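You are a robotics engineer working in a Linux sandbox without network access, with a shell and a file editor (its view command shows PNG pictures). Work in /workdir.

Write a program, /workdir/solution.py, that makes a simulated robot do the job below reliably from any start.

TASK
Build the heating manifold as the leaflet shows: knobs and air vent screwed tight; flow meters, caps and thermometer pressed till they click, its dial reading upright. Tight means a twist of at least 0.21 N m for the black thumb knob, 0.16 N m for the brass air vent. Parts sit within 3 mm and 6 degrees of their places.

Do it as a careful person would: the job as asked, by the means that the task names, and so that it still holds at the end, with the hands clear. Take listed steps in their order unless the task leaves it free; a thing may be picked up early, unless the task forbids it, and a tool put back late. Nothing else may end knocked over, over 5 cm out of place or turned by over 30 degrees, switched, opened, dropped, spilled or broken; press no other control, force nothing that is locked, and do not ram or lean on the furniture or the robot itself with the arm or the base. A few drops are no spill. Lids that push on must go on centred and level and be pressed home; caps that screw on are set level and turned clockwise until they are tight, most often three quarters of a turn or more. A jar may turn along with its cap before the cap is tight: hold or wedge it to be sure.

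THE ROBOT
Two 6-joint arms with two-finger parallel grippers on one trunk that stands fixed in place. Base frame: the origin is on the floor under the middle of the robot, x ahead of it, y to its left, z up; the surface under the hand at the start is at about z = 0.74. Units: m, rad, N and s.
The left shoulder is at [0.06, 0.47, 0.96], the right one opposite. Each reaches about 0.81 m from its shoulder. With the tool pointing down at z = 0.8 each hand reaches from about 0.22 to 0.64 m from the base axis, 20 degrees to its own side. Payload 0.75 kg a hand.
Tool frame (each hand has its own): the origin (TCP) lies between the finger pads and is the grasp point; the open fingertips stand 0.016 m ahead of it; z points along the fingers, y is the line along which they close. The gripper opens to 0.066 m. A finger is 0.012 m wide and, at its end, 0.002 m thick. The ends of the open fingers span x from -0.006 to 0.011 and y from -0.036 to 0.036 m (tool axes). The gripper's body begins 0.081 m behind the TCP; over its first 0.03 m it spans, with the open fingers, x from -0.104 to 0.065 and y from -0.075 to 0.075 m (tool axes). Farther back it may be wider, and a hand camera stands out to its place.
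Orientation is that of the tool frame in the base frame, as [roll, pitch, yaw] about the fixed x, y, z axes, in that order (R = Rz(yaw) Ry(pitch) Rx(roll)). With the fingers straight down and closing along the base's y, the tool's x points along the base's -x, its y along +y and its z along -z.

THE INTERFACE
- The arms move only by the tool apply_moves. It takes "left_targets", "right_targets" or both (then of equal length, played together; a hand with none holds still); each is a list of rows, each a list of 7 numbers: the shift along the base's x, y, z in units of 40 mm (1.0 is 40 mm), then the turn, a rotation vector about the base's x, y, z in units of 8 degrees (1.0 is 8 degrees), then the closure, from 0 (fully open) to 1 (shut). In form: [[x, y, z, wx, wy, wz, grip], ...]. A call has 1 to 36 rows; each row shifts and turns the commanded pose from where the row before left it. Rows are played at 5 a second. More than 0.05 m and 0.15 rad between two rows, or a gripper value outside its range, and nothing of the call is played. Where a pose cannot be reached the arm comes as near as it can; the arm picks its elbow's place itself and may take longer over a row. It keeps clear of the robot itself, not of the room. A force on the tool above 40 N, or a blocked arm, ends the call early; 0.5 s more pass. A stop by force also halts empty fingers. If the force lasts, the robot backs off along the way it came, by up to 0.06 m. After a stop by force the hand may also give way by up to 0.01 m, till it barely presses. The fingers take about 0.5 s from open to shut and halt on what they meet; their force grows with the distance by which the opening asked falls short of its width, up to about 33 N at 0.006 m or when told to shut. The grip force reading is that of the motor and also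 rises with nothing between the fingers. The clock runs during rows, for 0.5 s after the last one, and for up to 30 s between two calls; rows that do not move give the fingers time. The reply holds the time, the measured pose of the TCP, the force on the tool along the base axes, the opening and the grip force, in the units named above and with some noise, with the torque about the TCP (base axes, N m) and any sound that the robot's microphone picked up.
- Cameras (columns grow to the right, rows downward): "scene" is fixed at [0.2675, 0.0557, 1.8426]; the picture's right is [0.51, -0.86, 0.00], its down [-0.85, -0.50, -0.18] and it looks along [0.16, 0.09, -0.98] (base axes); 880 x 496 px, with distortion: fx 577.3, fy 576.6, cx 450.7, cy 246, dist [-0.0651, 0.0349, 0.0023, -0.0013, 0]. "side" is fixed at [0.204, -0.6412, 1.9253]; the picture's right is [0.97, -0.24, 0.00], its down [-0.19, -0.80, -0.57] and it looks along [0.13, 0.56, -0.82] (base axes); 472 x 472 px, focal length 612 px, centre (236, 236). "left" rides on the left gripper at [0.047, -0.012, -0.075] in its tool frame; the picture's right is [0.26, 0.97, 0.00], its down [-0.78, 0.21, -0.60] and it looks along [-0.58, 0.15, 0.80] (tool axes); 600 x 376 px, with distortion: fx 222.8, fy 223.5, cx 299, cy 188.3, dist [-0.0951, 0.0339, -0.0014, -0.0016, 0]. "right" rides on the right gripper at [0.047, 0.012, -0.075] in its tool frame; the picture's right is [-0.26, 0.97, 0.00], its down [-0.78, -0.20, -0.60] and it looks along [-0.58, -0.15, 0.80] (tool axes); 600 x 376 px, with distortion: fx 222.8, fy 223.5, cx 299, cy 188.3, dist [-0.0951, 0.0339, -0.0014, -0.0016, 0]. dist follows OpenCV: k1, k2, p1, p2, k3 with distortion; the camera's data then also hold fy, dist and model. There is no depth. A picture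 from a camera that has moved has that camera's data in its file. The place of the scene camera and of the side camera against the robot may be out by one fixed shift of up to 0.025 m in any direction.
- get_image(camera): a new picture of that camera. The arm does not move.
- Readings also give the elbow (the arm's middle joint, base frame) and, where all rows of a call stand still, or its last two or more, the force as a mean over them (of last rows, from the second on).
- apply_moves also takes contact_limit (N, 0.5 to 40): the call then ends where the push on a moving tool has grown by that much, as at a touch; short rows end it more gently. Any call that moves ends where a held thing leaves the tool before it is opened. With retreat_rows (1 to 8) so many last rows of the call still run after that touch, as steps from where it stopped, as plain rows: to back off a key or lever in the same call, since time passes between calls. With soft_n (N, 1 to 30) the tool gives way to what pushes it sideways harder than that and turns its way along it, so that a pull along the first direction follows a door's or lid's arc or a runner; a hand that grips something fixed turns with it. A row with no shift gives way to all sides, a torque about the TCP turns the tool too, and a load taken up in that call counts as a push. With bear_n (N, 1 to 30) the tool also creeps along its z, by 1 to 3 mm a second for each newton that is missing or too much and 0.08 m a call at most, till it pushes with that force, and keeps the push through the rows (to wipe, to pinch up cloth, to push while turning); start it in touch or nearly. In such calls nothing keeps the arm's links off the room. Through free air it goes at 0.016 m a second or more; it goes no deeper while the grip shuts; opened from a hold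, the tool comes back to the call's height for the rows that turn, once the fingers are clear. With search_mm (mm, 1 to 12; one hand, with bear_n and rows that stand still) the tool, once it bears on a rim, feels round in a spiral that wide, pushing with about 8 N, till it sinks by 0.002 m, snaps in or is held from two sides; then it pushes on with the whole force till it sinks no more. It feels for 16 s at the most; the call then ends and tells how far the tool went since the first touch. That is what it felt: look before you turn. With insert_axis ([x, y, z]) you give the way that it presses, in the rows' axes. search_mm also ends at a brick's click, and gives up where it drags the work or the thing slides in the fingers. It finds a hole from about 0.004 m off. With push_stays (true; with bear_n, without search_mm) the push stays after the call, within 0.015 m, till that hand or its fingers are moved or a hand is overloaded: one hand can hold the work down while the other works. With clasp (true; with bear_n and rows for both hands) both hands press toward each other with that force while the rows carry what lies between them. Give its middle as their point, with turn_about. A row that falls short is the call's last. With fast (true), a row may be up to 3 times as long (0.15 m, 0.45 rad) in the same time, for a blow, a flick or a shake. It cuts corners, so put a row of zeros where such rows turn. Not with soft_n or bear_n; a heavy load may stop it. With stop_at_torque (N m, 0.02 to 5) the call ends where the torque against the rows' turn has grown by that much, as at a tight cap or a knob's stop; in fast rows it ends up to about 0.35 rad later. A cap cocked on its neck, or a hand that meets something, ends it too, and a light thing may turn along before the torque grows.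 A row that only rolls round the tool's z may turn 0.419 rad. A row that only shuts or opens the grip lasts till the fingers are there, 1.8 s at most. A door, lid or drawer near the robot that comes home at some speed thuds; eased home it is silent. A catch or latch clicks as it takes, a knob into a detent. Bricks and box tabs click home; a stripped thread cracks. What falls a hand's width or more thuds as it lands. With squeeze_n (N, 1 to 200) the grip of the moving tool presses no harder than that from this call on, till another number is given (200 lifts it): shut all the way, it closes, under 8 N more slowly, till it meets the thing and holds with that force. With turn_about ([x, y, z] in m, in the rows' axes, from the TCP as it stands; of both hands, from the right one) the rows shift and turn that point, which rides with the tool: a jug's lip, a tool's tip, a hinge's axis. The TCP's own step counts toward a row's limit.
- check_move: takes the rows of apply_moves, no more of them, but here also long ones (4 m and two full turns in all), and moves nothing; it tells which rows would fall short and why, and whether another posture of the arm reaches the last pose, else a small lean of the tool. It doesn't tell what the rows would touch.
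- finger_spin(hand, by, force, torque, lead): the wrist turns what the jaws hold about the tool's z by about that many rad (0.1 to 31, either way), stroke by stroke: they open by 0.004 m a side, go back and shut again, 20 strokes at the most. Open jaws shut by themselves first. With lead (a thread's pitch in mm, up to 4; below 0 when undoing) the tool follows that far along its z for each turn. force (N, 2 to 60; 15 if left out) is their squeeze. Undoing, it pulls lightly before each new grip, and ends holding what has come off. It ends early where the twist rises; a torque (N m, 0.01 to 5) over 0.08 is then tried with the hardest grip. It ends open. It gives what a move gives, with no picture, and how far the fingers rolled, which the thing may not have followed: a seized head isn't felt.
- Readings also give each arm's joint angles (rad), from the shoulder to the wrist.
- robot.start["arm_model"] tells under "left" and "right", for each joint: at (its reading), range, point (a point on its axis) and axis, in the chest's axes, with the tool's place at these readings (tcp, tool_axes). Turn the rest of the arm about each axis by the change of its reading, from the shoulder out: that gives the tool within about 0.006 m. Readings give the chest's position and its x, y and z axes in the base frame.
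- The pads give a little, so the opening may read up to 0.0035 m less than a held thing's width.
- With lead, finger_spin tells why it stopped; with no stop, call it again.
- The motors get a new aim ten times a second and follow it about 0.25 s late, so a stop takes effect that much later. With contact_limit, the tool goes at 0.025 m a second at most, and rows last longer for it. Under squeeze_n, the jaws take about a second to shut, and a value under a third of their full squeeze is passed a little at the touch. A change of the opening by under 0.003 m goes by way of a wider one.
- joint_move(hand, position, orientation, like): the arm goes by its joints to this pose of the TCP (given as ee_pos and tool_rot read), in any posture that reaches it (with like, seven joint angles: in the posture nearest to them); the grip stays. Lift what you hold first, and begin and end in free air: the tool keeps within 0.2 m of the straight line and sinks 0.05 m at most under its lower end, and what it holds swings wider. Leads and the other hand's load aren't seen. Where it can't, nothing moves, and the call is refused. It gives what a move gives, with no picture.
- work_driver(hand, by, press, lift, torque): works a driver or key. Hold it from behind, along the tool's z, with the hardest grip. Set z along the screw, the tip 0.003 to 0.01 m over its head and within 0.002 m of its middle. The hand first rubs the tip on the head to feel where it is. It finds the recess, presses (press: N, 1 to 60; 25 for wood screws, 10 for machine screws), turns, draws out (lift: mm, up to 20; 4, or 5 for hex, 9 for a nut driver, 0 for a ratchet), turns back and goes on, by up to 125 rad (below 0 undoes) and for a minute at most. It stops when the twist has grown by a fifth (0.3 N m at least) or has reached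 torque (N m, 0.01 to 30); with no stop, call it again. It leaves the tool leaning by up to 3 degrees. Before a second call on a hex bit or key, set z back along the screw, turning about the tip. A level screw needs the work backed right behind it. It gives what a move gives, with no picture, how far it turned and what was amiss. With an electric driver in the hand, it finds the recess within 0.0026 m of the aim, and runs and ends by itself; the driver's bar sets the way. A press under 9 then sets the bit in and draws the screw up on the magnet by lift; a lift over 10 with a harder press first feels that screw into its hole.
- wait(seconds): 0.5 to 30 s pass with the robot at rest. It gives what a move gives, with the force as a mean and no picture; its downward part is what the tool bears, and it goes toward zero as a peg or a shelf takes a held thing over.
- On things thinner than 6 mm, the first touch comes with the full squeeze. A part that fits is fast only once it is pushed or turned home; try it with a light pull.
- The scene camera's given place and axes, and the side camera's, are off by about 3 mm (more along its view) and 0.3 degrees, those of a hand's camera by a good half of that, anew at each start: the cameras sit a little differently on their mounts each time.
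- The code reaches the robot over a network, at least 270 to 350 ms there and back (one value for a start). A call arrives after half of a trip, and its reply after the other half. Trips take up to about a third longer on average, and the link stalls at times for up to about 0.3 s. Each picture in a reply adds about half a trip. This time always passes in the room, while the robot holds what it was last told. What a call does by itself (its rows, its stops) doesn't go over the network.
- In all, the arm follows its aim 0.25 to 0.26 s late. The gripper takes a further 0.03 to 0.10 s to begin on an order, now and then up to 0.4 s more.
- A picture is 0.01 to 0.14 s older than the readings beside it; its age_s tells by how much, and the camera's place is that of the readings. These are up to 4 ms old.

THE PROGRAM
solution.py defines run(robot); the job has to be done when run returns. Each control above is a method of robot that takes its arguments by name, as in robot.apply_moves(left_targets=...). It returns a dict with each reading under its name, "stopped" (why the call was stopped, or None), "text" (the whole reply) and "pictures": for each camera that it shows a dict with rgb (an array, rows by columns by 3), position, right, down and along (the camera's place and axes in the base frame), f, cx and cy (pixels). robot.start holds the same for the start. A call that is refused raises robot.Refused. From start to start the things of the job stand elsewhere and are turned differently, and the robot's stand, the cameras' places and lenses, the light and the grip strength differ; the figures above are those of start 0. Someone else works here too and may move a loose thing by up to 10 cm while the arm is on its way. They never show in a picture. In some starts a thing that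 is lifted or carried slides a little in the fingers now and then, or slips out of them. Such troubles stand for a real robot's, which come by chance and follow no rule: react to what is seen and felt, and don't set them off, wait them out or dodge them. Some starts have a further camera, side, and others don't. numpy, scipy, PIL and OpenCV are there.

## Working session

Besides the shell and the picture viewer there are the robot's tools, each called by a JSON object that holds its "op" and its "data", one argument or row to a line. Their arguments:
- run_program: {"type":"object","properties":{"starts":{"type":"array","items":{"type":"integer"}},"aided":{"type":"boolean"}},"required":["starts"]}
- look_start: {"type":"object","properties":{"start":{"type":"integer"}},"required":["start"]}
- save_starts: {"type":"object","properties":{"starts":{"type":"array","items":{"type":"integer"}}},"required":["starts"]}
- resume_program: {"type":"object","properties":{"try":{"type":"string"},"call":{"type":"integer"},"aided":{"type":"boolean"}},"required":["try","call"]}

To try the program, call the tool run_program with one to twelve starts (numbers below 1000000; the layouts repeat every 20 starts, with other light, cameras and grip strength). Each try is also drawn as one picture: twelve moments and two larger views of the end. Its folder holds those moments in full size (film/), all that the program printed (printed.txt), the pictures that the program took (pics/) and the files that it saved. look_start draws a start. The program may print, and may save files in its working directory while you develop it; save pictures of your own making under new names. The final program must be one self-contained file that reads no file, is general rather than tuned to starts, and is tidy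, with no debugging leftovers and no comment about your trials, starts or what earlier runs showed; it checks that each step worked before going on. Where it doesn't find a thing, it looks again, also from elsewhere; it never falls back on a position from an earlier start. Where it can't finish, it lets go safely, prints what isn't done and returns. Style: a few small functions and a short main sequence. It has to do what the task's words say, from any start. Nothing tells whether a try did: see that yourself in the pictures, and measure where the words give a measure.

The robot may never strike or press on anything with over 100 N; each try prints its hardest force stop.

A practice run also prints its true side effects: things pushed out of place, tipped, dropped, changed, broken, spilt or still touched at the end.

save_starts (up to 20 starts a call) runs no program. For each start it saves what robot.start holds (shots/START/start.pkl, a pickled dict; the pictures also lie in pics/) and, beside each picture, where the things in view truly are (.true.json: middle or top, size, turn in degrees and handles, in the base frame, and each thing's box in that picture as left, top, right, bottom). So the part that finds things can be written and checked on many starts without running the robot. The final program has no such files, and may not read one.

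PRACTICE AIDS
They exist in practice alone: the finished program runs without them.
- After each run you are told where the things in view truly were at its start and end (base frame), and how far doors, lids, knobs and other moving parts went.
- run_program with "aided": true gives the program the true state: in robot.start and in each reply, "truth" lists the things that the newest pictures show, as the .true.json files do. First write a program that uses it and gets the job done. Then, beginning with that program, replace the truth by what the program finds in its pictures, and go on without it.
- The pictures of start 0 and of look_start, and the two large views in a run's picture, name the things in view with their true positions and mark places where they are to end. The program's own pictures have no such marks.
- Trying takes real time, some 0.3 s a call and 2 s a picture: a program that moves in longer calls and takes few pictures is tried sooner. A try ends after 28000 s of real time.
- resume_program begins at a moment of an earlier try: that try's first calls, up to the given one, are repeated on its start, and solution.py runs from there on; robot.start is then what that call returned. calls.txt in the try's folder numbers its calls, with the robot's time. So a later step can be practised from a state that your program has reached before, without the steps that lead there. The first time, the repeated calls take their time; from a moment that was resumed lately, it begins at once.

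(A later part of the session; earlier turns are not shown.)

View /workdir/v/a.png

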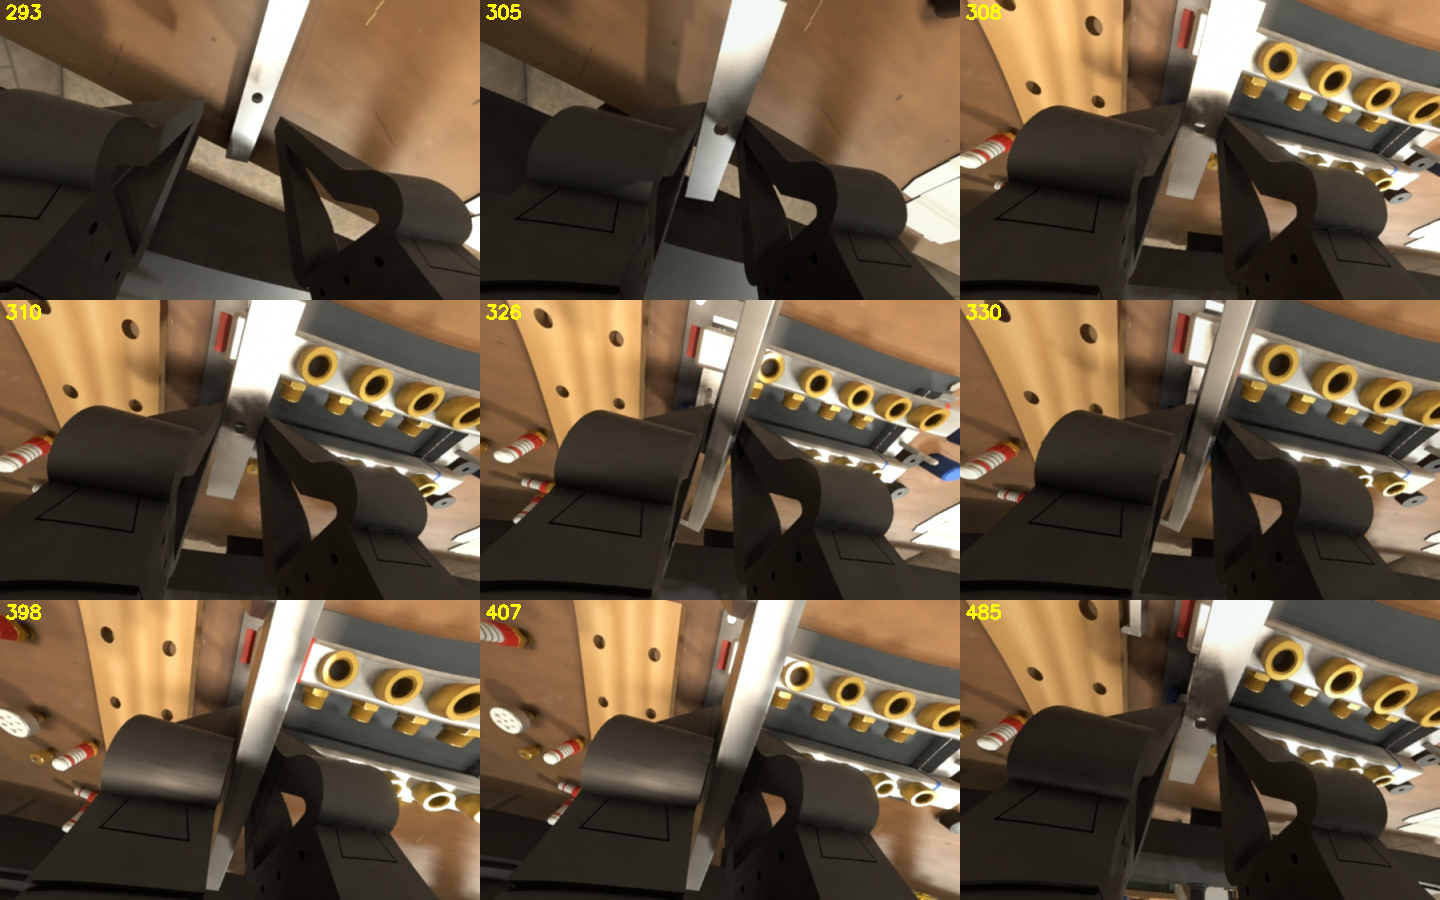

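```bash
cd /workdir && cmp solution.py keep/solution_041.py && echo same && cat src/g_skills.py
```

```text
same


# ---------------------------------------------------------------- the bench and the way over it

# Where each hand looks from to see the whole bench: x, y (mm), heading, tilt. The first two show the plate.
TOURS = {
    "right": [(380, -50, 50, 15), (440, -90, 85, 15), (570, -150, 0, 20), (450, -350, 90, 20), (410, -250, 120, -10),
              (250, -250, 90, -10), (210, -100, 0, -10)],
    "left": [(380, 220, -40, 15), (470, 230, -90, 20), (530, 100, -30, 20), (530, 350, 30, -10), (490, 400, 60, -10),
             (530, 400, 30, 5), (290, 350, -30, -10), (250, 350, 0, 5), (210, 250, 0, 5)],
}
TOUR_HEIGHT, PLATFORM_EDGE, PLATFORM_HEIGHT = 910, 0.18, 0.094
OPEN_AIR = Ground(np.full(GRID.shape[:2], 0.125, np.float32))


def within_reach(arm, tool):
    while arm.joints_for(tool)[2] < 0.5:
        tool = nudged(tool, np.r_[0.005 * unit(arm.shoulder - apply(tool, (0, 0, -WRIST_TO_TOOL))), 0, 0, 0])
    return tool


def travel(arm, goal, ground, load=()):
    """Rises, swings over at the lowest height that clears everything, and comes down on the goal."""
    start, routes = arm.tool, []
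    points = np.vstack([hand_points(20, round(arm.opening)), hand_points(20, round(arm.gap)), *load])
    for rise in np.arange(0.025, 0.2, 0.02):
        up, over = (within_reach(arm, raised(tool, max(goal[2, 3] + rise - tool[2, 3], 0))) for tool in (start, goal))
        middle = swing(arm.joints_for(up), arm.joints_for(over))
        sagged = pose((0, 0, -0.02)) @ arm.tool_at(middle)
        routes.append((min(ground.crowding(sagged, points).max(), 9), up, middle, over))
    _, up, middle, over = min(routes[::-1 if routes[-1][0] == 9 else 1], key=lambda route: route[0])
    ascent, descent = arm.joints_for(straight(start, up)), arm.joints_for(straight(over, goal))
    arm.follow(np.r_[ascent, middle[:1], middle, middle[-1:], descent])
    if np.linalg.norm(arm.tool[:3, 3] - goal[:3, 3]) > 0.06:
        raise Trouble(f"the {arm.name} hand fell short")


def park(arm):
    """Takes the arm out of the other's way and out of the scene camera's sight."""
    goal = grasp((10, -arm.side * 230, 1000), arm.side * 101, 0)
    if np.linalg.norm(arm.tool[:3, 3] - goal[:3, 3]) > 0.08:
        travel(arm, goal, OPEN_AIR)


class Bench:
    """What stands where, in the frame of the scene camera."""

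    def __init__(self, robot):
        self.robot, self.arms = robot, [Arm(robot, name) for name in TOURS]
        self.plate, self.fixed, self.loose, self.camera_lift = None, [], [], 0.0
        self.visits, self.glimpses = [], []
        self.asides = itertools.cycle([(0, 0), (10, 40), (10, -40), (35, 0)])

    def thing(self, kind):
        return next((thing for thing in self.fixed if thing.kind == kind), None)

    def goal(self, step):
        base = self.thing(step.base)
        place = base.place if base else self.goal(next(other for other in STEPS if other.kind == step.base))
        return place @ pose(np.array(step.seat) * MM)

    def count_in(self, thing, step, offset=(0,) * 6):
        """Takes the part as mounted."""
        thing.place, thing.base = nudged(self.goal(step), offset), self.thing(step.base)
        self.loose.remove(thing)
        self.fixed.append(thing)

    def ground(self, without=(), covered_by=None):
        """The heights of all things but these; what a part will cover once it is in place does not count."""
        heights = np.max([self.scenery] + [thing.heights for thing in self.fixed + self.loose if thing not in without], axis=0)
        if covered_by:
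            heights = np.where(covered_by.heights > 0, np.minimum(heights, covered_by.place[2, 3] - BENCH), heights)
        return Ground(np.float32(heights))

    def assembly(self, base):
        """One model of the base and all that is mounted on it."""
        parts = [thing for thing in self.fixed if thing is base or thing.base is base]
        return Model([(colour, *(apply(inverse(base.place) @ thing.place, ring * MM) / MM for ring in rings))
                      for thing in parts for colour, *rings in thing.model.solids], 3)

    def in_view(self, view, base=None, *but):
        """The view, aware of the mounted things that may hide something."""
        view.occluders += [(thing.model, thing.place) for thing in self.fixed
                           if thing.base and thing.base is not base and thing not in (base, *but)]
        return view

    def overview(self):
        """A picture from above with both arms out of the way. The first one also places the plate."""
        for arm in self.arms:
            park(arm)
        picture = self.robot.get_image(camera="scene")["pictures"]["scene"]
        if not self.plate:
            view, model = View(picture, camera_of(picture)), MODELS["plate"]
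            guesses = itertools.islice(proposals([view], "plate", RESTS["plate"][0], False), 6)
            fits = [Fit(view, model, guess.place @ turn, spread(5, 12, 0.3, 2))
                    for guess in guesses for turn in turns((0, 180))]
            fit = max(fits, key=lambda fit: fit.score - 0.1 * (fit.place[0, 0] < 0), default=None)
            if not fit or fit.score < 0.35:
                raise Trouble("no base plate in sight")
            self.camera_lift = BENCH - fit.place[2, 3]
            self.plate = Thing("plate", pose((*fit.place[:2, 3], BENCH), (0, 0, yaw_of(fit.place))))
            self.fixed.append(self.plate)
            self.foreign, self.scenery = surroundings(View(picture, raised(view.camera, self.camera_lift)), self.plate)
        return View(picture, raised(camera_of(picture), self.camera_lift))

    def tour(self, arm, aside):
        """Pictures of the bench from one hand, so far aside of its usual spots; those of the plate calibrate the arm."""
        shots, model, place = [], self.assembly(self.plate), self.plate.place
        arm.gap = FULL_OPENING
        for x, y, heading, tilt in TOURS[arm.name]:
            travel(arm, within_reach(arm, grasp((x + aside[0], y + aside[1], TOUR_HEIGHT), heading, tilt)), OPEN_AIR)
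            picture = arm.look().picture
            arm.find_fingers(picture)
            shots.append((picture, arm.joints))
            fit = Fit(self.in_view(arm.view(*shots[-1]), self.plate), model, place, arm.vagueness(arm.joints, place[:3, 3]))
            if fit.score > 0.4 and fit.share > 0.25:
                arm.learn(arm.joints, place, fit)
        park(arm)
        return [arm.view(*shot) for shot in shots]

    def survey(self, index):
        """Finds the parts of this step and of the later ones, each time from other spots."""
        aside = next(self.asides)
        views = [self.overview()] + [view for arm in self.arms for view in self.tour(arm, aside)] + self.glimpses
        platform = GRID[:, 0, 0] < PLATFORM_EDGE + np.mean([arm.errors[12] for arm in self.arms])
        self.scenery[platform], self.foreign[platform] = PLATFORM_HEIGHT, True
        wanted = [step.kind for step in STEPS[index:]] + ["rack"] * (not self.thing("rack"))
        found = find([self.in_view(view) for view in views], wanted, self.fixed, self.foreign, self.loose)
        self.fixed += [thing for thing in found if thing.kind == "rack"]
        self.loose, self.glimpses = [thing for thing in found if thing.kind != "rack"], []


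# ---------------------------------------------------------------- looking closely

def sight(bench, arm, thing, place, across):
    """Where the hand's camera sees a loose part that should be near this place."""
    view = bench.in_view(arm.look(), None, thing)
    doubt = Thing(thing.kind, place).doubt(across / 2) + spread(across, across / 2, 0.3, 0.3 * (thing.kind not in ROUND))
    shifts = (0, 0.042, -0.042) if thing.kind in BARS else (0,)
    fits = [Fit(view, thing.model, place @ pose((0, shift, 0)), doubt) for shift in shifts]
    if fits[0].score < max(0.26, *(fit.score - 0.02 for fit in fits)):
        bench.glimpses.append(view)
        raise Trouble(f"the {thing.kind} is not where it was")
    return fits[0].place


def check_hold(arm, shift=0.4, turn=0.25):
    """Learns from a picture how the part sits in the hand; returns the view.

    The part is taken to have moved by about so many millimetres and degrees, unless the picture clearly shows that it slid.
    """
    view, thing, tool = arm.look(), arm.move.thing, arm.tool
    carry = lever(tool[:3, :3] @ (arm.held[:3, 3] - PAD)) @ np.kron(np.eye(2), tool[:3, :3])
    steady, fits = (0, (shift, shift / 2, shift), (2.5 if arm.payload else turn,) * 3), []
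    for handicap, shifts, angles in (steady, (0.13, (3, 0.7, 3), (1.5, 7, 1.5)), (0.2, (6, 2, 6), (6, 12, 6))):
        doubt = np.diag(np.square(np.r_[np.multiply(shifts, MM), np.multiply(angles, DEG)]))
        fit = Fit(view, thing.model, tool @ arm.held, carry @ doubt @ carry.T)
        fits.append((fit.score - handicap, fit))
    score, fit = max(fits, key=lambda pair: pair[0])
    if score < 0.18:
        raise Trouble(f"the {thing.kind} does not sit well in the hand")
    arm.held = inverse(tool) @ fit.place
    if thing.kind == "thermometer" and arm.move.direct:
        arm.held = arm.held @ dial_turn(view, fit.place)
    view.occluders.append((thing.model, fit.place))
    return view


def check_swing(arm):
    """Learns from a picture how far a bar that did not stand upright has swung between the pads."""
    view, tool, model = arm.look(), arm.tool, arm.move.thing.model
    swung = [tool @ pose(PAD, (0, angle * DEG, 0)) @ pose(-PAD) @ arm.held for angle in range(-140, 141, 10)]
    fits = [Fit(view, model, place, wobble(place, model.middle, 3, 3, (3, 6), 3)) for place in swung
            if apply(place - tool @ arm.held, (0, 0, BAR_HEIGHT / 2 * MM))[2] < MM]
    arm.held = inverse(tool) @ max(fits, key=lambda fit: fit.score).place


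def site_in(view, bench, arm, step):
    """Where this view shows the place of the step's part, or None if it does not show it well."""
    base = bench.thing(step.base)
    doubt = arm.vagueness(arm.joints, base.place[:3, 3]) + spread(1.2, 1.8, 0.3, 0.2)
    fit = Fit(bench.in_view(view, base), bench.assembly(base), base.place, doubt)
    miss = difference(fit.place, base.place)
    if fit.score > 0.3 and miss @ np.linalg.solve(doubt, miss) < 25:
        return fit.place @ pose(np.array(step.seat) * MM)


def check_seat(bench, arm, thing, step):
    """Makes sure that the part sits in its place, if need be from farther off, and counts it as mounted."""
    goal, (across, lean, yaw) = bench.goal(step), (0.7, 2, 0) if thing.kind in ROUND else (2, 1, 1.5)
    for _ in range(3):
        view = arm.look()
        view.occluders.append((thing.model, goal))
        seen = site_in(view, bench, arm, step)
        seen = goal if seen is None else seen
        view = bench.in_view(arm.view(view.picture, arm.joints))
        fit = Fit(view, thing.model, raised(seen, 2 * MM), spread(across, 4, lean, yaw))
        empty = Fit(view, OPEN_PORT, seen, spread(0.5, 0.5, 0.1, 0)).score if thing.kind == "insert" else 0
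        miss = difference(fit.place, seen)
        near = abs(miss[2]) < 3.5 * MM and np.hypot(*miss[:2]) < 4 * MM and np.linalg.norm(miss[3:]) < 7 * DEG
        if near and fit.score > max(0.28, empty):
            return bench.count_in(thing, step, miss * ON_THE_LEVEL * (thing.kind not in ROUND))
        arm.slide(within_reach(arm, raised(arm.tool, 0.02)), still=2)
    raise Trouble(f"the {thing.kind} does not sit in its place")


# ---------------------------------------------------------------- handling

def roomy_gap(ground, tool, width):
    """How wide the fingers may open at this pose."""
    wide = min(width + 24, FULL_OPENING)
    return wide if ground.crowding(tool[None], hand_points(width, wide))[0] < 1 else width + GAP


def approach(bench, arm, thing, grip, gap):
    """Brings the open fingers round the part; returns the part's pose as this hand sees it.

    They come from above or, where a rolled bar overhangs the grip, along their own line.
    """
    for other in bench.arms:
        if other is not arm:
            park(other)
    arm.gap, tool = gap, thing.place @ grip
    way = -tool[:3, 2] if thing.kind in BARS and apply(tool, PAD)[2] < thing.middle[2] else np.array([0, 0, 1])
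    travel(arm, pose(0.055 * way) @ tool, bench.ground())
    place = sight(bench, arm, thing, thing.place, 4)
    for distance in (0.038, 0.012):
        arm.creep(pose(distance * way) @ place @ grip, PAD)
    place = sight(bench, arm, thing, place, 1.5)
    arm.settle(place @ grip, PAD, across=0.9)
    return place


def shut(arm, kind, width):
    arm.set_fingers(0, squeeze_n=12 if kind == "bridge" else 200)
    if abs(arm.opening - width) > 4.5:
        raise Trouble(f"the fingers missed the {kind}")


def pick(bench, move):
    """Lifts the part."""
    arm, thing = move.arm, move.thing
    place = approach(bench, arm, thing, move.grip, roomy_gap(bench.ground([thing]), thing.place @ move.grip, move.width))
    shut(arm, thing.kind, move.width)
    arm.move, arm.held, arm.payload = move, inverse(arm.tool) @ place, BAR_WEIGHT * (thing.kind in BARS)
    arm.slide(within_reach(arm, raised(arm.tool, 0.05)), 0.012, still=2)
    if not arm.holds:
        raise Trouble(f"the {thing.kind} slipped")
    if arm.payload and not thing.upright:
        check_swing(arm)
    check_hold(arm, 1.5, 0.5 if thing.upright else 3)


def let_go(arm, gap):
    """Opens the fingers and draws them up and away."""
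    arm.move, arm.payload = None, 0.0
    arm.set_fingers(gap, squeeze_n=200)
    arm.slide(within_reach(arm, raised(arm.tool, 0.045)), 0.012)


def carry(bench, arm, place):
    """Takes the part over the place; a heavy one a little short of it, because the arm mends a miss best outwards."""
    thing, short = arm.move.thing, 1.7 * MM * arm.payload * unit(arm.shoulder - place[:3, 3]) * (1, 1, 0)
    travel(arm, pose(short) @ place @ inverse(arm.held), bench.ground([thing]), [apply(arm.held, thing.model.points[::5])])


def height_over(arm, place):
    """How many millimetres the held part is above the place."""
    return difference(arm.tool @ arm.held, place)[2] / MM


def lower(arm, place, height):
    """Lowers the part to so many millimetres above the place."""
    arm.creep(raised(place, height * MM) @ inverse(arm.held), arm.held[:3, 3], 0.005, still=2)


def touch_down(arm, place, heights):
    """Lowers the part through these heights above the place till something bears it."""
    for height in heights:
        lower(arm, place, height)
        if arm.ease():
            return


def lay_flat(arm, thing):
    """Lowers a bridge that stands slanted on its end onto its feet; it turns between the pads while the hand rights itself."""
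    tool, foot = arm.tool, pose(min(apply(thing.place, thing.model.corners), key=lambda corner: corner[2]))
    fall = unit(np.cross(thing.place[:3, 2], (0, 0, 1))) * np.arccos(thing.place[2, 2])
    righting, pads = np.cross((0, 0, 1), tool[:3, 2]), apply(tool, PAD)

    def tipped(share):
        return foot @ pose(turn=share * fall) @ inverse(foot)
    tools = [pose(apply(tipped(0.9 * share), pads), 0.7 * share ** 2 * righting) @ pose(-pads) @ tool for share in eased(12)]
    arm.follow(arm.joints_for([raised(tool, -5 * MM) for tool in [tool, *tools]]), still=2)
    thing.place = tipped(1) @ thing.place


def set_down(bench, arm, place):
    """Puts the part on the bench."""
    thing, width = arm.move.thing, arm.move.width
    carry(bench, arm, raised(place, 0.035))
    with contextlib.suppress(Trouble):
        check_hold(arm)
    arm.settle(raised(place, 0.012) @ inverse(arm.held), arm.held[:3, 3], across=2)
    touch_down(arm, place, range(4, -16, -3))
    thing.place = nudged(place, difference(arm.tool @ arm.held, place) * ON_THE_LEVEL)
    if thing.kind == "bridge" and abs(thing.place[2, 2]) < 0.5 and abs(arm.held[1, 1]) > 0.9:
        lay_flat(arm, thing)
    arm.set_fingers(width + 3)
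    let_go(arm, roomy_gap(bench.ground([thing]), arm.tool, width))
    bench.visits.append(place)
    if thing.upright:
        thing.place = nudged(thing.place, difference(sight(bench, arm, thing, thing.place, 2.5), thing.place) * ON_THE_LEVEL)


def put_down_here(arm):
    """Lowers the part onto whatever lies below it."""
    thing = arm.move.thing
    thing.place = arm.tool @ arm.held
    touch_down(arm, thing.place, range(-6, -200, -6))
    thing.place = arm.tool @ arm.held


def offer(bench, arm, step, turn):
    """Brings the part just over its mate, by pictures that show both; returns its place as this hand sees it."""
    place = bench.goal(step) @ turn
    for height in (22, 13):
        lower(arm, place, step.mouth + height)
        seen = site_in(check_hold(arm), bench, arm, step)
        place = place if seen is None else seen @ turn
    return place


def press(arm):
    """Presses down ever harder; tells whether it clicked. Each joint is led by what it gives, so the hand keeps its line."""
    start = last = arm.joints
    with contextlib.suppress(Trouble):
        for force in (8, 14, 20, 26):
            if not arm.clicked:
                aim = start - arm.give(start) * force
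                arm.steer(np.linspace(last, aim, 4))
                last = aim
        arm.steer(np.linspace(last, start, 4), still=0)
    return arm.clicked


def feed(arm, place, step):
    """Lowers the part into its mate, wriggling it where it catches; tells whether it went in."""
    lower(arm, place, step.mouth + 2)
    for height, enough in ((step.mouth - 7, step.mouth - 2.5), (step.rest, step.within)):
        lower(arm, place, height)
        for radius in (2.5, 4.5):
            if height_over(arm, place) > enough and not arm.clicked:
                arm.wriggle(radius * MM)
                place = nudged(place, difference(arm.tool @ arm.held, place) * (1, 1, 0, 0, 0, 0))
        if height_over(arm, place) > enough:
            return False
    return True


def insert(bench, arm, step, turn):
    """Lowers the part onto its mate and presses home one that clicks; failing that, looks again and tries a little aside."""
    arm.clicked = False
    carry(bench, arm, raised(bench.goal(step) @ turn, (step.mouth + 40) * MM))
    for shift in [(0, 0), (0, 0), (0, 2), (0, -2), (2, 0), (-2, 0)]:
        place = nudged(offer(bench, arm, step, turn), np.r_[shift, 0, 0, 0, 0] * MM)
        arm.settle(raised(place, (step.mouth + 7) * MM) @ inverse(arm.held), arm.held[:3, 3], upward=3.5)
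        entered = feed(arm, place, step)
        if (arm.clicked or entered and press(arm)) if step.kind in CLICKING else entered:
            return
        arm.slide(within_reach(arm, raised(arm.tool, 0.05)), 0.012, still=2)
        check_hold(arm, 1, 0.7)
    raise Trouble(f"the {step.kind} does not go in")


def swivel(arm, angle, rise=0.0, **options):
    """Turns the hand about the upright through its pads; tells whether the torque stopped it."""
    pads, shares = pose(apply(arm.tool, PAD)), eased(int(abs(angle) / 8) + 1)
    tools = [pads @ pose((0, 0, rise * share), (0, 0, angle * share * DEG)) @ inverse(pads) @ arm.tool for share in shares]
    return arm.follow(arm.joints_for(tools), **options)


def nip_up(arm):
    """Twists on in small steps till the twist, with the joints' friction, is ample; tells whether the part resisted.

    The steps reach far enough for fingers that slip over a corner of the part to catch on its next flats.
    """
    twists = [0]
    while len(twists) < 8 and max(twists) < AMPLE_TWIST:
        swivel(arm, -7, still=3)
        twists.append(arm.twist)
    return max(twists) > LEAST_TWIST


def screw(bench, thing):
    """Turns the part clockwise, stroke by stroke, till two strokes running meet the torque; returns the arm."""
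    (point, width, *_), stops = HOLDS[thing.kind][0], 0
    arm, tilt, heading, stroke = best_stroke(bench, thing)
    thing.place, grip = pose(thing.place[:3, 3]), grasp(point, heading, tilt)
    place = approach(bench, arm, thing, grip, width + 14)

    def turned():
        return (30 - yaw_of(arm.tool @ inverse(grip)) / DEG) % 360 - 30
    for _ in range(3600 // stroke + 8):
        arm.settle(place @ grip, PAD, across=1.5, upward=3.5, tries=3)
        if abs(arm.miss(place @ grip, PAD)[2]) > 5 * MM:
            continue
        shut(arm, thing.kind, width)
        height = arm.tool[2, 3]
        stopped = swivel(arm, -stroke, -3 * MM, still=2, stop_at_torque=TORQUES[thing.kind])
        stops = stops + 1 if stopped and (not stops or turned() < 25) else 0
        if stops > 1 and nip_up(arm):
            let_go(arm, width + 14)
            return arm
        if arm.tool[2, 3] > height + 3 * MM:
            arm.slide(raised(arm.tool, height - arm.tool[2, 3]), still=2)
            arm.ease()
        arm.set_fingers(width + 14)
        swivel(arm, turned(), (place @ grip)[2, 3] + 3 * MM - arm.tool[2, 3])
        fit = Fit(bench.in_view(arm.look()), thing.model, place, spread(1.5, 1, 0.3, 0))
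        place = pose(fit.place[:3, 3]) if fit.score > 0.23 else place
    raise Trouble(f"the {thing.kind} does not get tight")


def dial_error(bench, arm, thing):
    """By how many degrees the mounted thermometer's dial is turned from upright."""
    view = bench.in_view(arm.look(), None, thing)
    fit = Fit(view, thing.model, thing.place, spread(3, 3, 1.5, 0))
    if fit.score < 0.26:
        raise Trouble("the dial does not show")
    return yaw_of(inverse(thing.place) @ fit.place @ dial_turn(view, fit.place)) / DEG


def turn_dial(bench, thing):
    """Turns the mounted thermometer towards upright; returns the arm."""
    point, width, *_ = HOLDS[thing.kind][0]
    arm, tilt, heading, stroke = best_stroke(bench, thing)
    approach(bench, arm, thing, grasp(point, heading - stroke / 2 - yaw_of(thing.place) / DEG, tilt), width + 14)
    error = dial_error(bench, arm, thing)
    shut(arm, thing.kind, width)
    swivel(arm, np.clip(-error, -stroke / 2, stroke / 2), still=2)
    let_go(arm, width + 14)
    return arm
```

```bash
cd /workdir && cat src/h_main.py && cat mk.sh && cat devwrap.py && cat exp.py
```

```text
# ---------------------------------------------------------------- the job

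MOVES_PER_TRY, TRIES_PER_STEP, DIAL_TOLERANCE = 8, 8, 3.5


def mount(bench, arm, step, turn):
    """Puts the held part in its place; a click tells that it is home."""
    thing, width = arm.move.thing, arm.move.width
    insert(bench, arm, step, turn)
    arm.move, thing.place = None, raised(bench.goal(step), max(step.rest, 0) * MM) @ turn
    if thing.kind in CLICKING:
        bench.count_in(thing, step)
    let_go(arm, roomy_gap(bench.ground([thing], thing), arm.tool, width))


def bring(bench, index):
    """Moves parts till the step's own is in its place; returns that part and the arm that brought it."""
    for _ in range(MOVES_PER_TRY):
        move = next_move(bench, index)
        pick(bench, move)
        place, turn = move.router.drop_off(move.arm, move.direct)
        if place is move.router.goal:
            mount(bench, move.arm, STEPS[index], turn)
            return move.thing, move.arm
        set_down(bench, move.arm, place @ turn)
        if not move.thing.upright:
            bench.survey(index)
    raise Trouble("the parts keep getting in the way")


def do_step(bench, index):
    step = STEPS[index]
    if step.kind in TORQUES:
        begun = [thing for thing in bench.loose if thing.kind == step.kind and thing.upright
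                 and np.linalg.norm(difference(thing.place, bench.goal(step))[:3] * (2, 2, 1)) < 9 * MM]
        thing = begun[0] if begun else bring(bench, index)[0]
        arm = screw(bench, thing)
    else:
        thing, arm = bring(bench, index)
    if step.kind not in CLICKING:
        check_seat(bench, arm, thing, step)


def free_hands(bench):
    """Stands on the bench what a hand still holds, and takes both hands clear."""
    for arm in bench.arms:
        for _ in range(2):
            with contextlib.suppress(Trouble, bench.robot.Refused):
                if arm.holds:
                    place, turn = arm.move.router.drop_off(arm, direct=False)
                    set_down(bench, arm, place @ turn)
        with contextlib.suppress(Trouble, bench.robot.Refused):
            if arm.holds:
                put_down_here(arm)
        for _ in range(2):
            with contextlib.suppress(Trouble, bench.robot.Refused):
                if not arm.gap:
                    let_go(arm, min(arm.opening + GAP, FULL_OPENING))
                park(arm)


def recover(bench, task, trouble):
    """Tells of the trouble, notes where the hands were, so as to shun these poses, and frees the hands."""
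    print(f"{task}: {trouble}")
    for arm in bench.arms:
        arm.mishaps.append(arm.tool)
    free_hands(bench)


def see_through(bench, index):
    """Does a step and tells whether it worked. After trouble it looks over the whole bench again and tries anew."""
    bench.visits = []
    for attempt in range(TRIES_PER_STEP):
        try:
            if attempt or not index:
                bench.survey(index)
            do_step(bench, index)
        except (Trouble, bench.robot.Refused) as trouble:
            recover(bench, f"Step {index + 1}, {STEPS[index].kind}", trouble)
        if sum(bool(thing.base) for thing in bench.fixed) > index:
            return True
    return False


def right_dial(bench):
    """Looks at the mounted thermometer and turns it if need be; tells whether its dial reads upright."""
    thing = bench.thing("thermometer")
    arm = min(bench.arms, key=lambda arm: np.linalg.norm(arm.tool[:3, 3] - thing.middle))
    for attempt in range(TRIES_PER_STEP):
        try:
            arm = turn_dial(bench, thing) if attempt else arm
            if abs(dial_error(bench, arm, thing)) < DIAL_TOLERANCE:
                return True
        except (Trouble, bench.robot.Refused) as trouble:
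            recover(bench, "Dial", trouble)
    return False


def run(robot):
    bench = Bench(robot)
    for index in range(len(STEPS)):
        if not see_through(bench, index):
            print("Not done:", ", ".join(step.kind for step in STEPS[index:]))
            return
    upright = right_dial(bench)
    free_hands(bench)
    print("The manifold is built." if upright else "Not done: the dial does not read upright")
#!/bin/sh
# mk.sh final | dev | exp
cd /workdir
case "$1" in
 final) cat src/[a-h]_*.py > solution.py;;
 dev) cat src/[a-h]_*.py devwrap.py > solution.py;;
 exp) cat src/[a-h]_*.py devwrap.py exp.py > solution.py;;
esac
python3 -c "import ast;ast.parse(open('solution.py').read())"


# ======================= development wrapper (not part of the final program)
import pickle,time,traceback,ctypes,resource,os
cv2.setNumThreads(1)
    for _f in ('openblas_set_num_threads','openblas_set_num_threads64_','scipy_openblas_set_num_threads64_','scipy_openblas_set_num_threads'):
        if hasattr(ctypes.CDLL(_l),_f): getattr(ctypes.CDLL(_l),_f)(1)
_txt=open('log.txt','w');EVENTS=[];_depth=[0];QUIET=[0]
class Spy:
    def __init__(s,robot):
        s._r=robot;s.start=robot.start;s.Refused=robot.Refused;s.n=0;s.clock=0;s.calls=[];s.truths=[]
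        for c,p in s.start['pictures'].items(): p['no']=(0,c)
    def __getattr__(s,name):
        f=getattr(s._r,name)
        def call(**kw):
            try: r=f(**kw)
            except s.Refused as e: say('REFUSED',name,e);raise
            s.n+=1;s.clock=r.get('clock',s.clock)
            for c,p in r.get('pictures',{}).items(): p['no']=(s.n,c)
            s.calls.append((s.n,name,kw,{k:v for k,v in r.items() if k not in('pictures',)}))
            if name!='get_image':
                extra=[l[:150] for l in r['text'].split('\n') if not l.startswith(('stopped','left_','right_','clock','chest','left joints','right joints')) and 'so far' not in l]
                if extra or r['stopped']: say('  !!',name,r['stopped'],'|',' | '.join(extra))
            return r
        return call
SPY=[None]
def say(*a):
    s=SPY[0];_txt.write('%4d %5.0f '%((s.n,s.clock) if s else (0,0))+'  '*_depth[0]+' '.join(map(str,a))+'\n');_txt.flush()
def mm(T):
    z=T[:3,2];return '(%.1f %.1f %.1f|%.1f %.1f y%.1f)'%(*(T[:3,3]*1000),np.degrees(np.arcsin(z[0])),np.degrees(np.arcsin(z[1])),yaw_of(T)/DEG)
def st(d): return '[%.1f %.1f %.1f|%.1f %.1f %.1f]'%(*(d[:3]*1000),*(d[3:]/DEG))
def show(x):
    if isinstance(x,np.ndarray) and x.shape==(4,4): return mm(x)
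    if isinstance(x,Thing): return x.kind+mm(x.place)
    if isinstance(x,Arm): return x.name[0].upper()
    if isinstance(x,Move): return 'Move(%.1f %s %s tilt%.0f w%s %s)'%(x.cost,show(x.thing),show(x.arm),np.degrees(np.arccos(np.clip(-(x.thing.place@x.grip)[2,2],-1,1))) if x.grip is not None else 0,x.width,'own' if x.direct else 'aside')
    if isinstance(x,Step): return '%s@%s'%(x.kind,x.seat)
    if isinstance(x,float): return '%.4g'%x
    if isinstance(x,(int,str,bool,np.bool_,np.integer)) or x is None: return str(x)
    if isinstance(x,tuple) and len(x)<6: return ','.join(show(y) for y in x)
    return ''
def state(arm):
    r=SPY[0].calls[-1][3] if SPY[0].calls else {}
    for c in SPY[0].calls[::-1]:
        if arm.name+'_ft_force' in c[3]: r=c[3];break
    return 'w%.1f F%s'%(arm.opening,np.round(r.get(arm.name+'_mean force',r.get(arm.name+'_ft_force',0)),0).astype(int))
def traced(f,name,head=True,after=None):
    def g(*a,**k):
        line=name+' '+' '.join(filter(None,map(show,a)))
        if head: say(line)
        _depth[0]+=1;t=time.process_time()
        try: r=f(*a,**k)
        except Trouble as e:
            _depth[0]-=1
            if not hasattr(e,'said'): e.said=1;say('TROUBLE in',name,':',e)
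            raise
        except BaseException: _depth[0]-=1;raise
        _depth[0]-=1;t=time.process_time()-t
        tail=(show(r) if r is not None else '')+(' '+after(*a) if after else '')+(' cpu%.0f'%t if t>3 else '')
        if not head: say(line,'->',tail)
        elif tail: say('  ->',tail)
        return r
    return g
_Fit=Fit
class Fit(_Fit):
    def __init__(s,view,model,guess,prior):
        super().__init__(view,model,guess,prior)
        if QUIET[0]: return
        kind=next((k for k,m in MODELS.items() if m is model),None)
        if kind is None and len(model.solids)==10: return
        if kind is None: ASSEMBLIES.setdefault(len(model.solids),model.solids)
        EVENTS.append(dict(n=SPY[0].n,no=view.picture.get('no'),camera=view.camera,kind=kind or len(model.solids),guess=guess,prior=prior,place=s.place,score=s.score,share=s.share,
                           occ=[(next((k for k,m in MODELS.items() if m is mo),None) or ('f',round(2000*np.abs(mo.corners[:,1]).min())),pl) for mo,pl in view.occluders]))
        say('fit#%d'%(len(EVENTS)-1),kind or 'assembly','%.2f/%.2f'%(s.score,s.share),st(difference(s.place,guess)))
ASSEMBLIES={};SURVEYS=[]
_find=find
def find(views,wanted,known,foreign,hints=()):
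    QUIET[0]=1;t=time.process_time();before=[(h.kind,h.place.copy()) for h in hints]
    try: found=_find(views,wanted,known,foreign,hints)
    finally: QUIET[0]=0
    SURVEYS.append(dict(n=SPY[0].n,views=[(v.picture['no'],v.camera,[(next((k for k,m in MODELS.items() if m is mo),'f'),pl) for mo,pl in v.occluders]) for v in views],wanted=wanted,
                        known=[(k.kind,k.place,k.base and k.base.kind) for k in known],foreign=foreign,hints=before,found=[(f.kind,f.place,f.score) for f in found],scenery=BENCHES[0].scenery,errors=[a.errors for a in BENCHES[0].arms]))
    say('found %d of %d, cpu %.0f'%(len(found),len(wanted),time.process_time()-t))
    for f in found:
        if not any(k==f.kind and np.linalg.norm(p[:3,3]-f.place[:3,3])<0.005 for k,p in before): say('   ',show(f),'%.2f'%f.score)
    return found
BENCHES=[]
_binit=Bench.__init__
def _init(s,robot): BENCHES.append(s);_binit(s,robot)
Bench.__init__=_init
for _n in 'do_step pick set_down mount insert offer screw check_seat free_hands approach'.split(): globals()[_n]=traced(globals()[_n],_n)
next_move=traced(next_move,'next_move',False);best_stroke=(lambda f:lambda *a:(lambda r:(say('stroke',show(tuple(r))),r)[1])(f(*a)))(best_stroke)
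travel=traced(travel,'travel',False,lambda arm,goal,*a:st(difference(goal,arm.tool)))
lower=traced(lower,'lower',False,lambda arm,place,h:st(difference(arm.tool@arm.held,place))+state(arm))
Arm.wriggle=traced(Arm.wriggle,'wriggle',False,lambda arm,r:st(difference(arm.tool@arm.held,FEED[0]))+state(arm));FEED=[0];_feed=traced(feed,'feed',False)
def feed(arm,place,step): FEED[0]=place;return _feed(arm,place,step)
shut=traced(shut,'shut',False,lambda arm,*a:state(arm));let_go=traced(let_go,'let_go',False);press=traced(press,'press',False,lambda arm:state(arm)+' clicked %s'%arm.clicked)
swivel=traced(swivel,'swivel',False,lambda arm,*a:mm(arm.tool)+state(arm)+' M%.2f'%arm.twist)
dial_error=traced(dial_error,'dial_error',False);turn_dial=traced(turn_dial,'turn_dial');nip_up=traced(nip_up,'nip_up')
Arm.settle=traced(Arm.settle,'settle',False,lambda arm,goal,point,*a:st(arm.miss(goal,point)))
Bench.survey=traced(Bench.survey,'survey');Router.drop_off=traced(Router.drop_off,'drop_off',False)
_run=run
def run(robot):
    SPY[0]=robot=Spy(robot);t=time.time()
    try: MAIN(robot)
    except Exception: traceback.print_exc(file=_txt);print(traceback.format_exc()[-600:])
    finally:
        _txt.flush();print('calls',robot.n,'clock %.0f'%robot.clock,'real %.0f cpu %.0f rss %.0f'%(time.time()-t,time.process_time(),resource.getrusage(0).ru_maxrss/1024))
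        pickle.dump(dict(events=EVENTS,assemblies=ASSEMBLIES,surveys=SURVEYS,calls=robot.calls,start={k:v for k,v in robot.start.items() if k!='pictures'}),open('log.pkl','wb'))
MAIN=_run
TRIES_PER_STEP=5

import re
N=int(re.search(r'start(\d+)',os.getcwd()).group(1));_insert=insert
check_swing=traced(check_swing,'check_swing',True,lambda arm:mm(arm.tool@arm.held)+state(arm))
def dropper(frac):
    def ins(bench,arm,step,turn):
        global insert
        insert=_insert
        def rows_(steps,**o):
            k=int(round(frac*(len(steps)-1)));say('DROP at row',k+1,'of',len(steps))
            rows=[[*map(float,s[:3]/0.04),*map(float,s[3:]/(8*DEG)),1.0 if j<k else .5] for j,s in enumerate(steps)][:k+2]
            arm.note(arm.robot.apply_moves(**{arm.name+'_targets':rows+[[0]*6+[.5]]*3}));arm.gap=33
        arm.play_rows=rows_
        try: carry(bench,arm,raised(bench.goal(step)@turn,(step.mouth+40)*MM))
        finally: del arm.play_rows
        let_go(arm,33);raise Trouble('dropped')
    return ins
def drops(robot):
    global insert
    bench=Bench(robot)
    for i,frac in enumerate((.55+.45*(N%10)/9,.5+.5*((N*3)%10)/9)):
        insert=dropper(frac)
        if not see_through(bench,i): print('FAILED',i);return
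    free_hands(bench);print('both in')
def MAIN(robot): return drops(robot) if N>=1000 else _run(robot)
```

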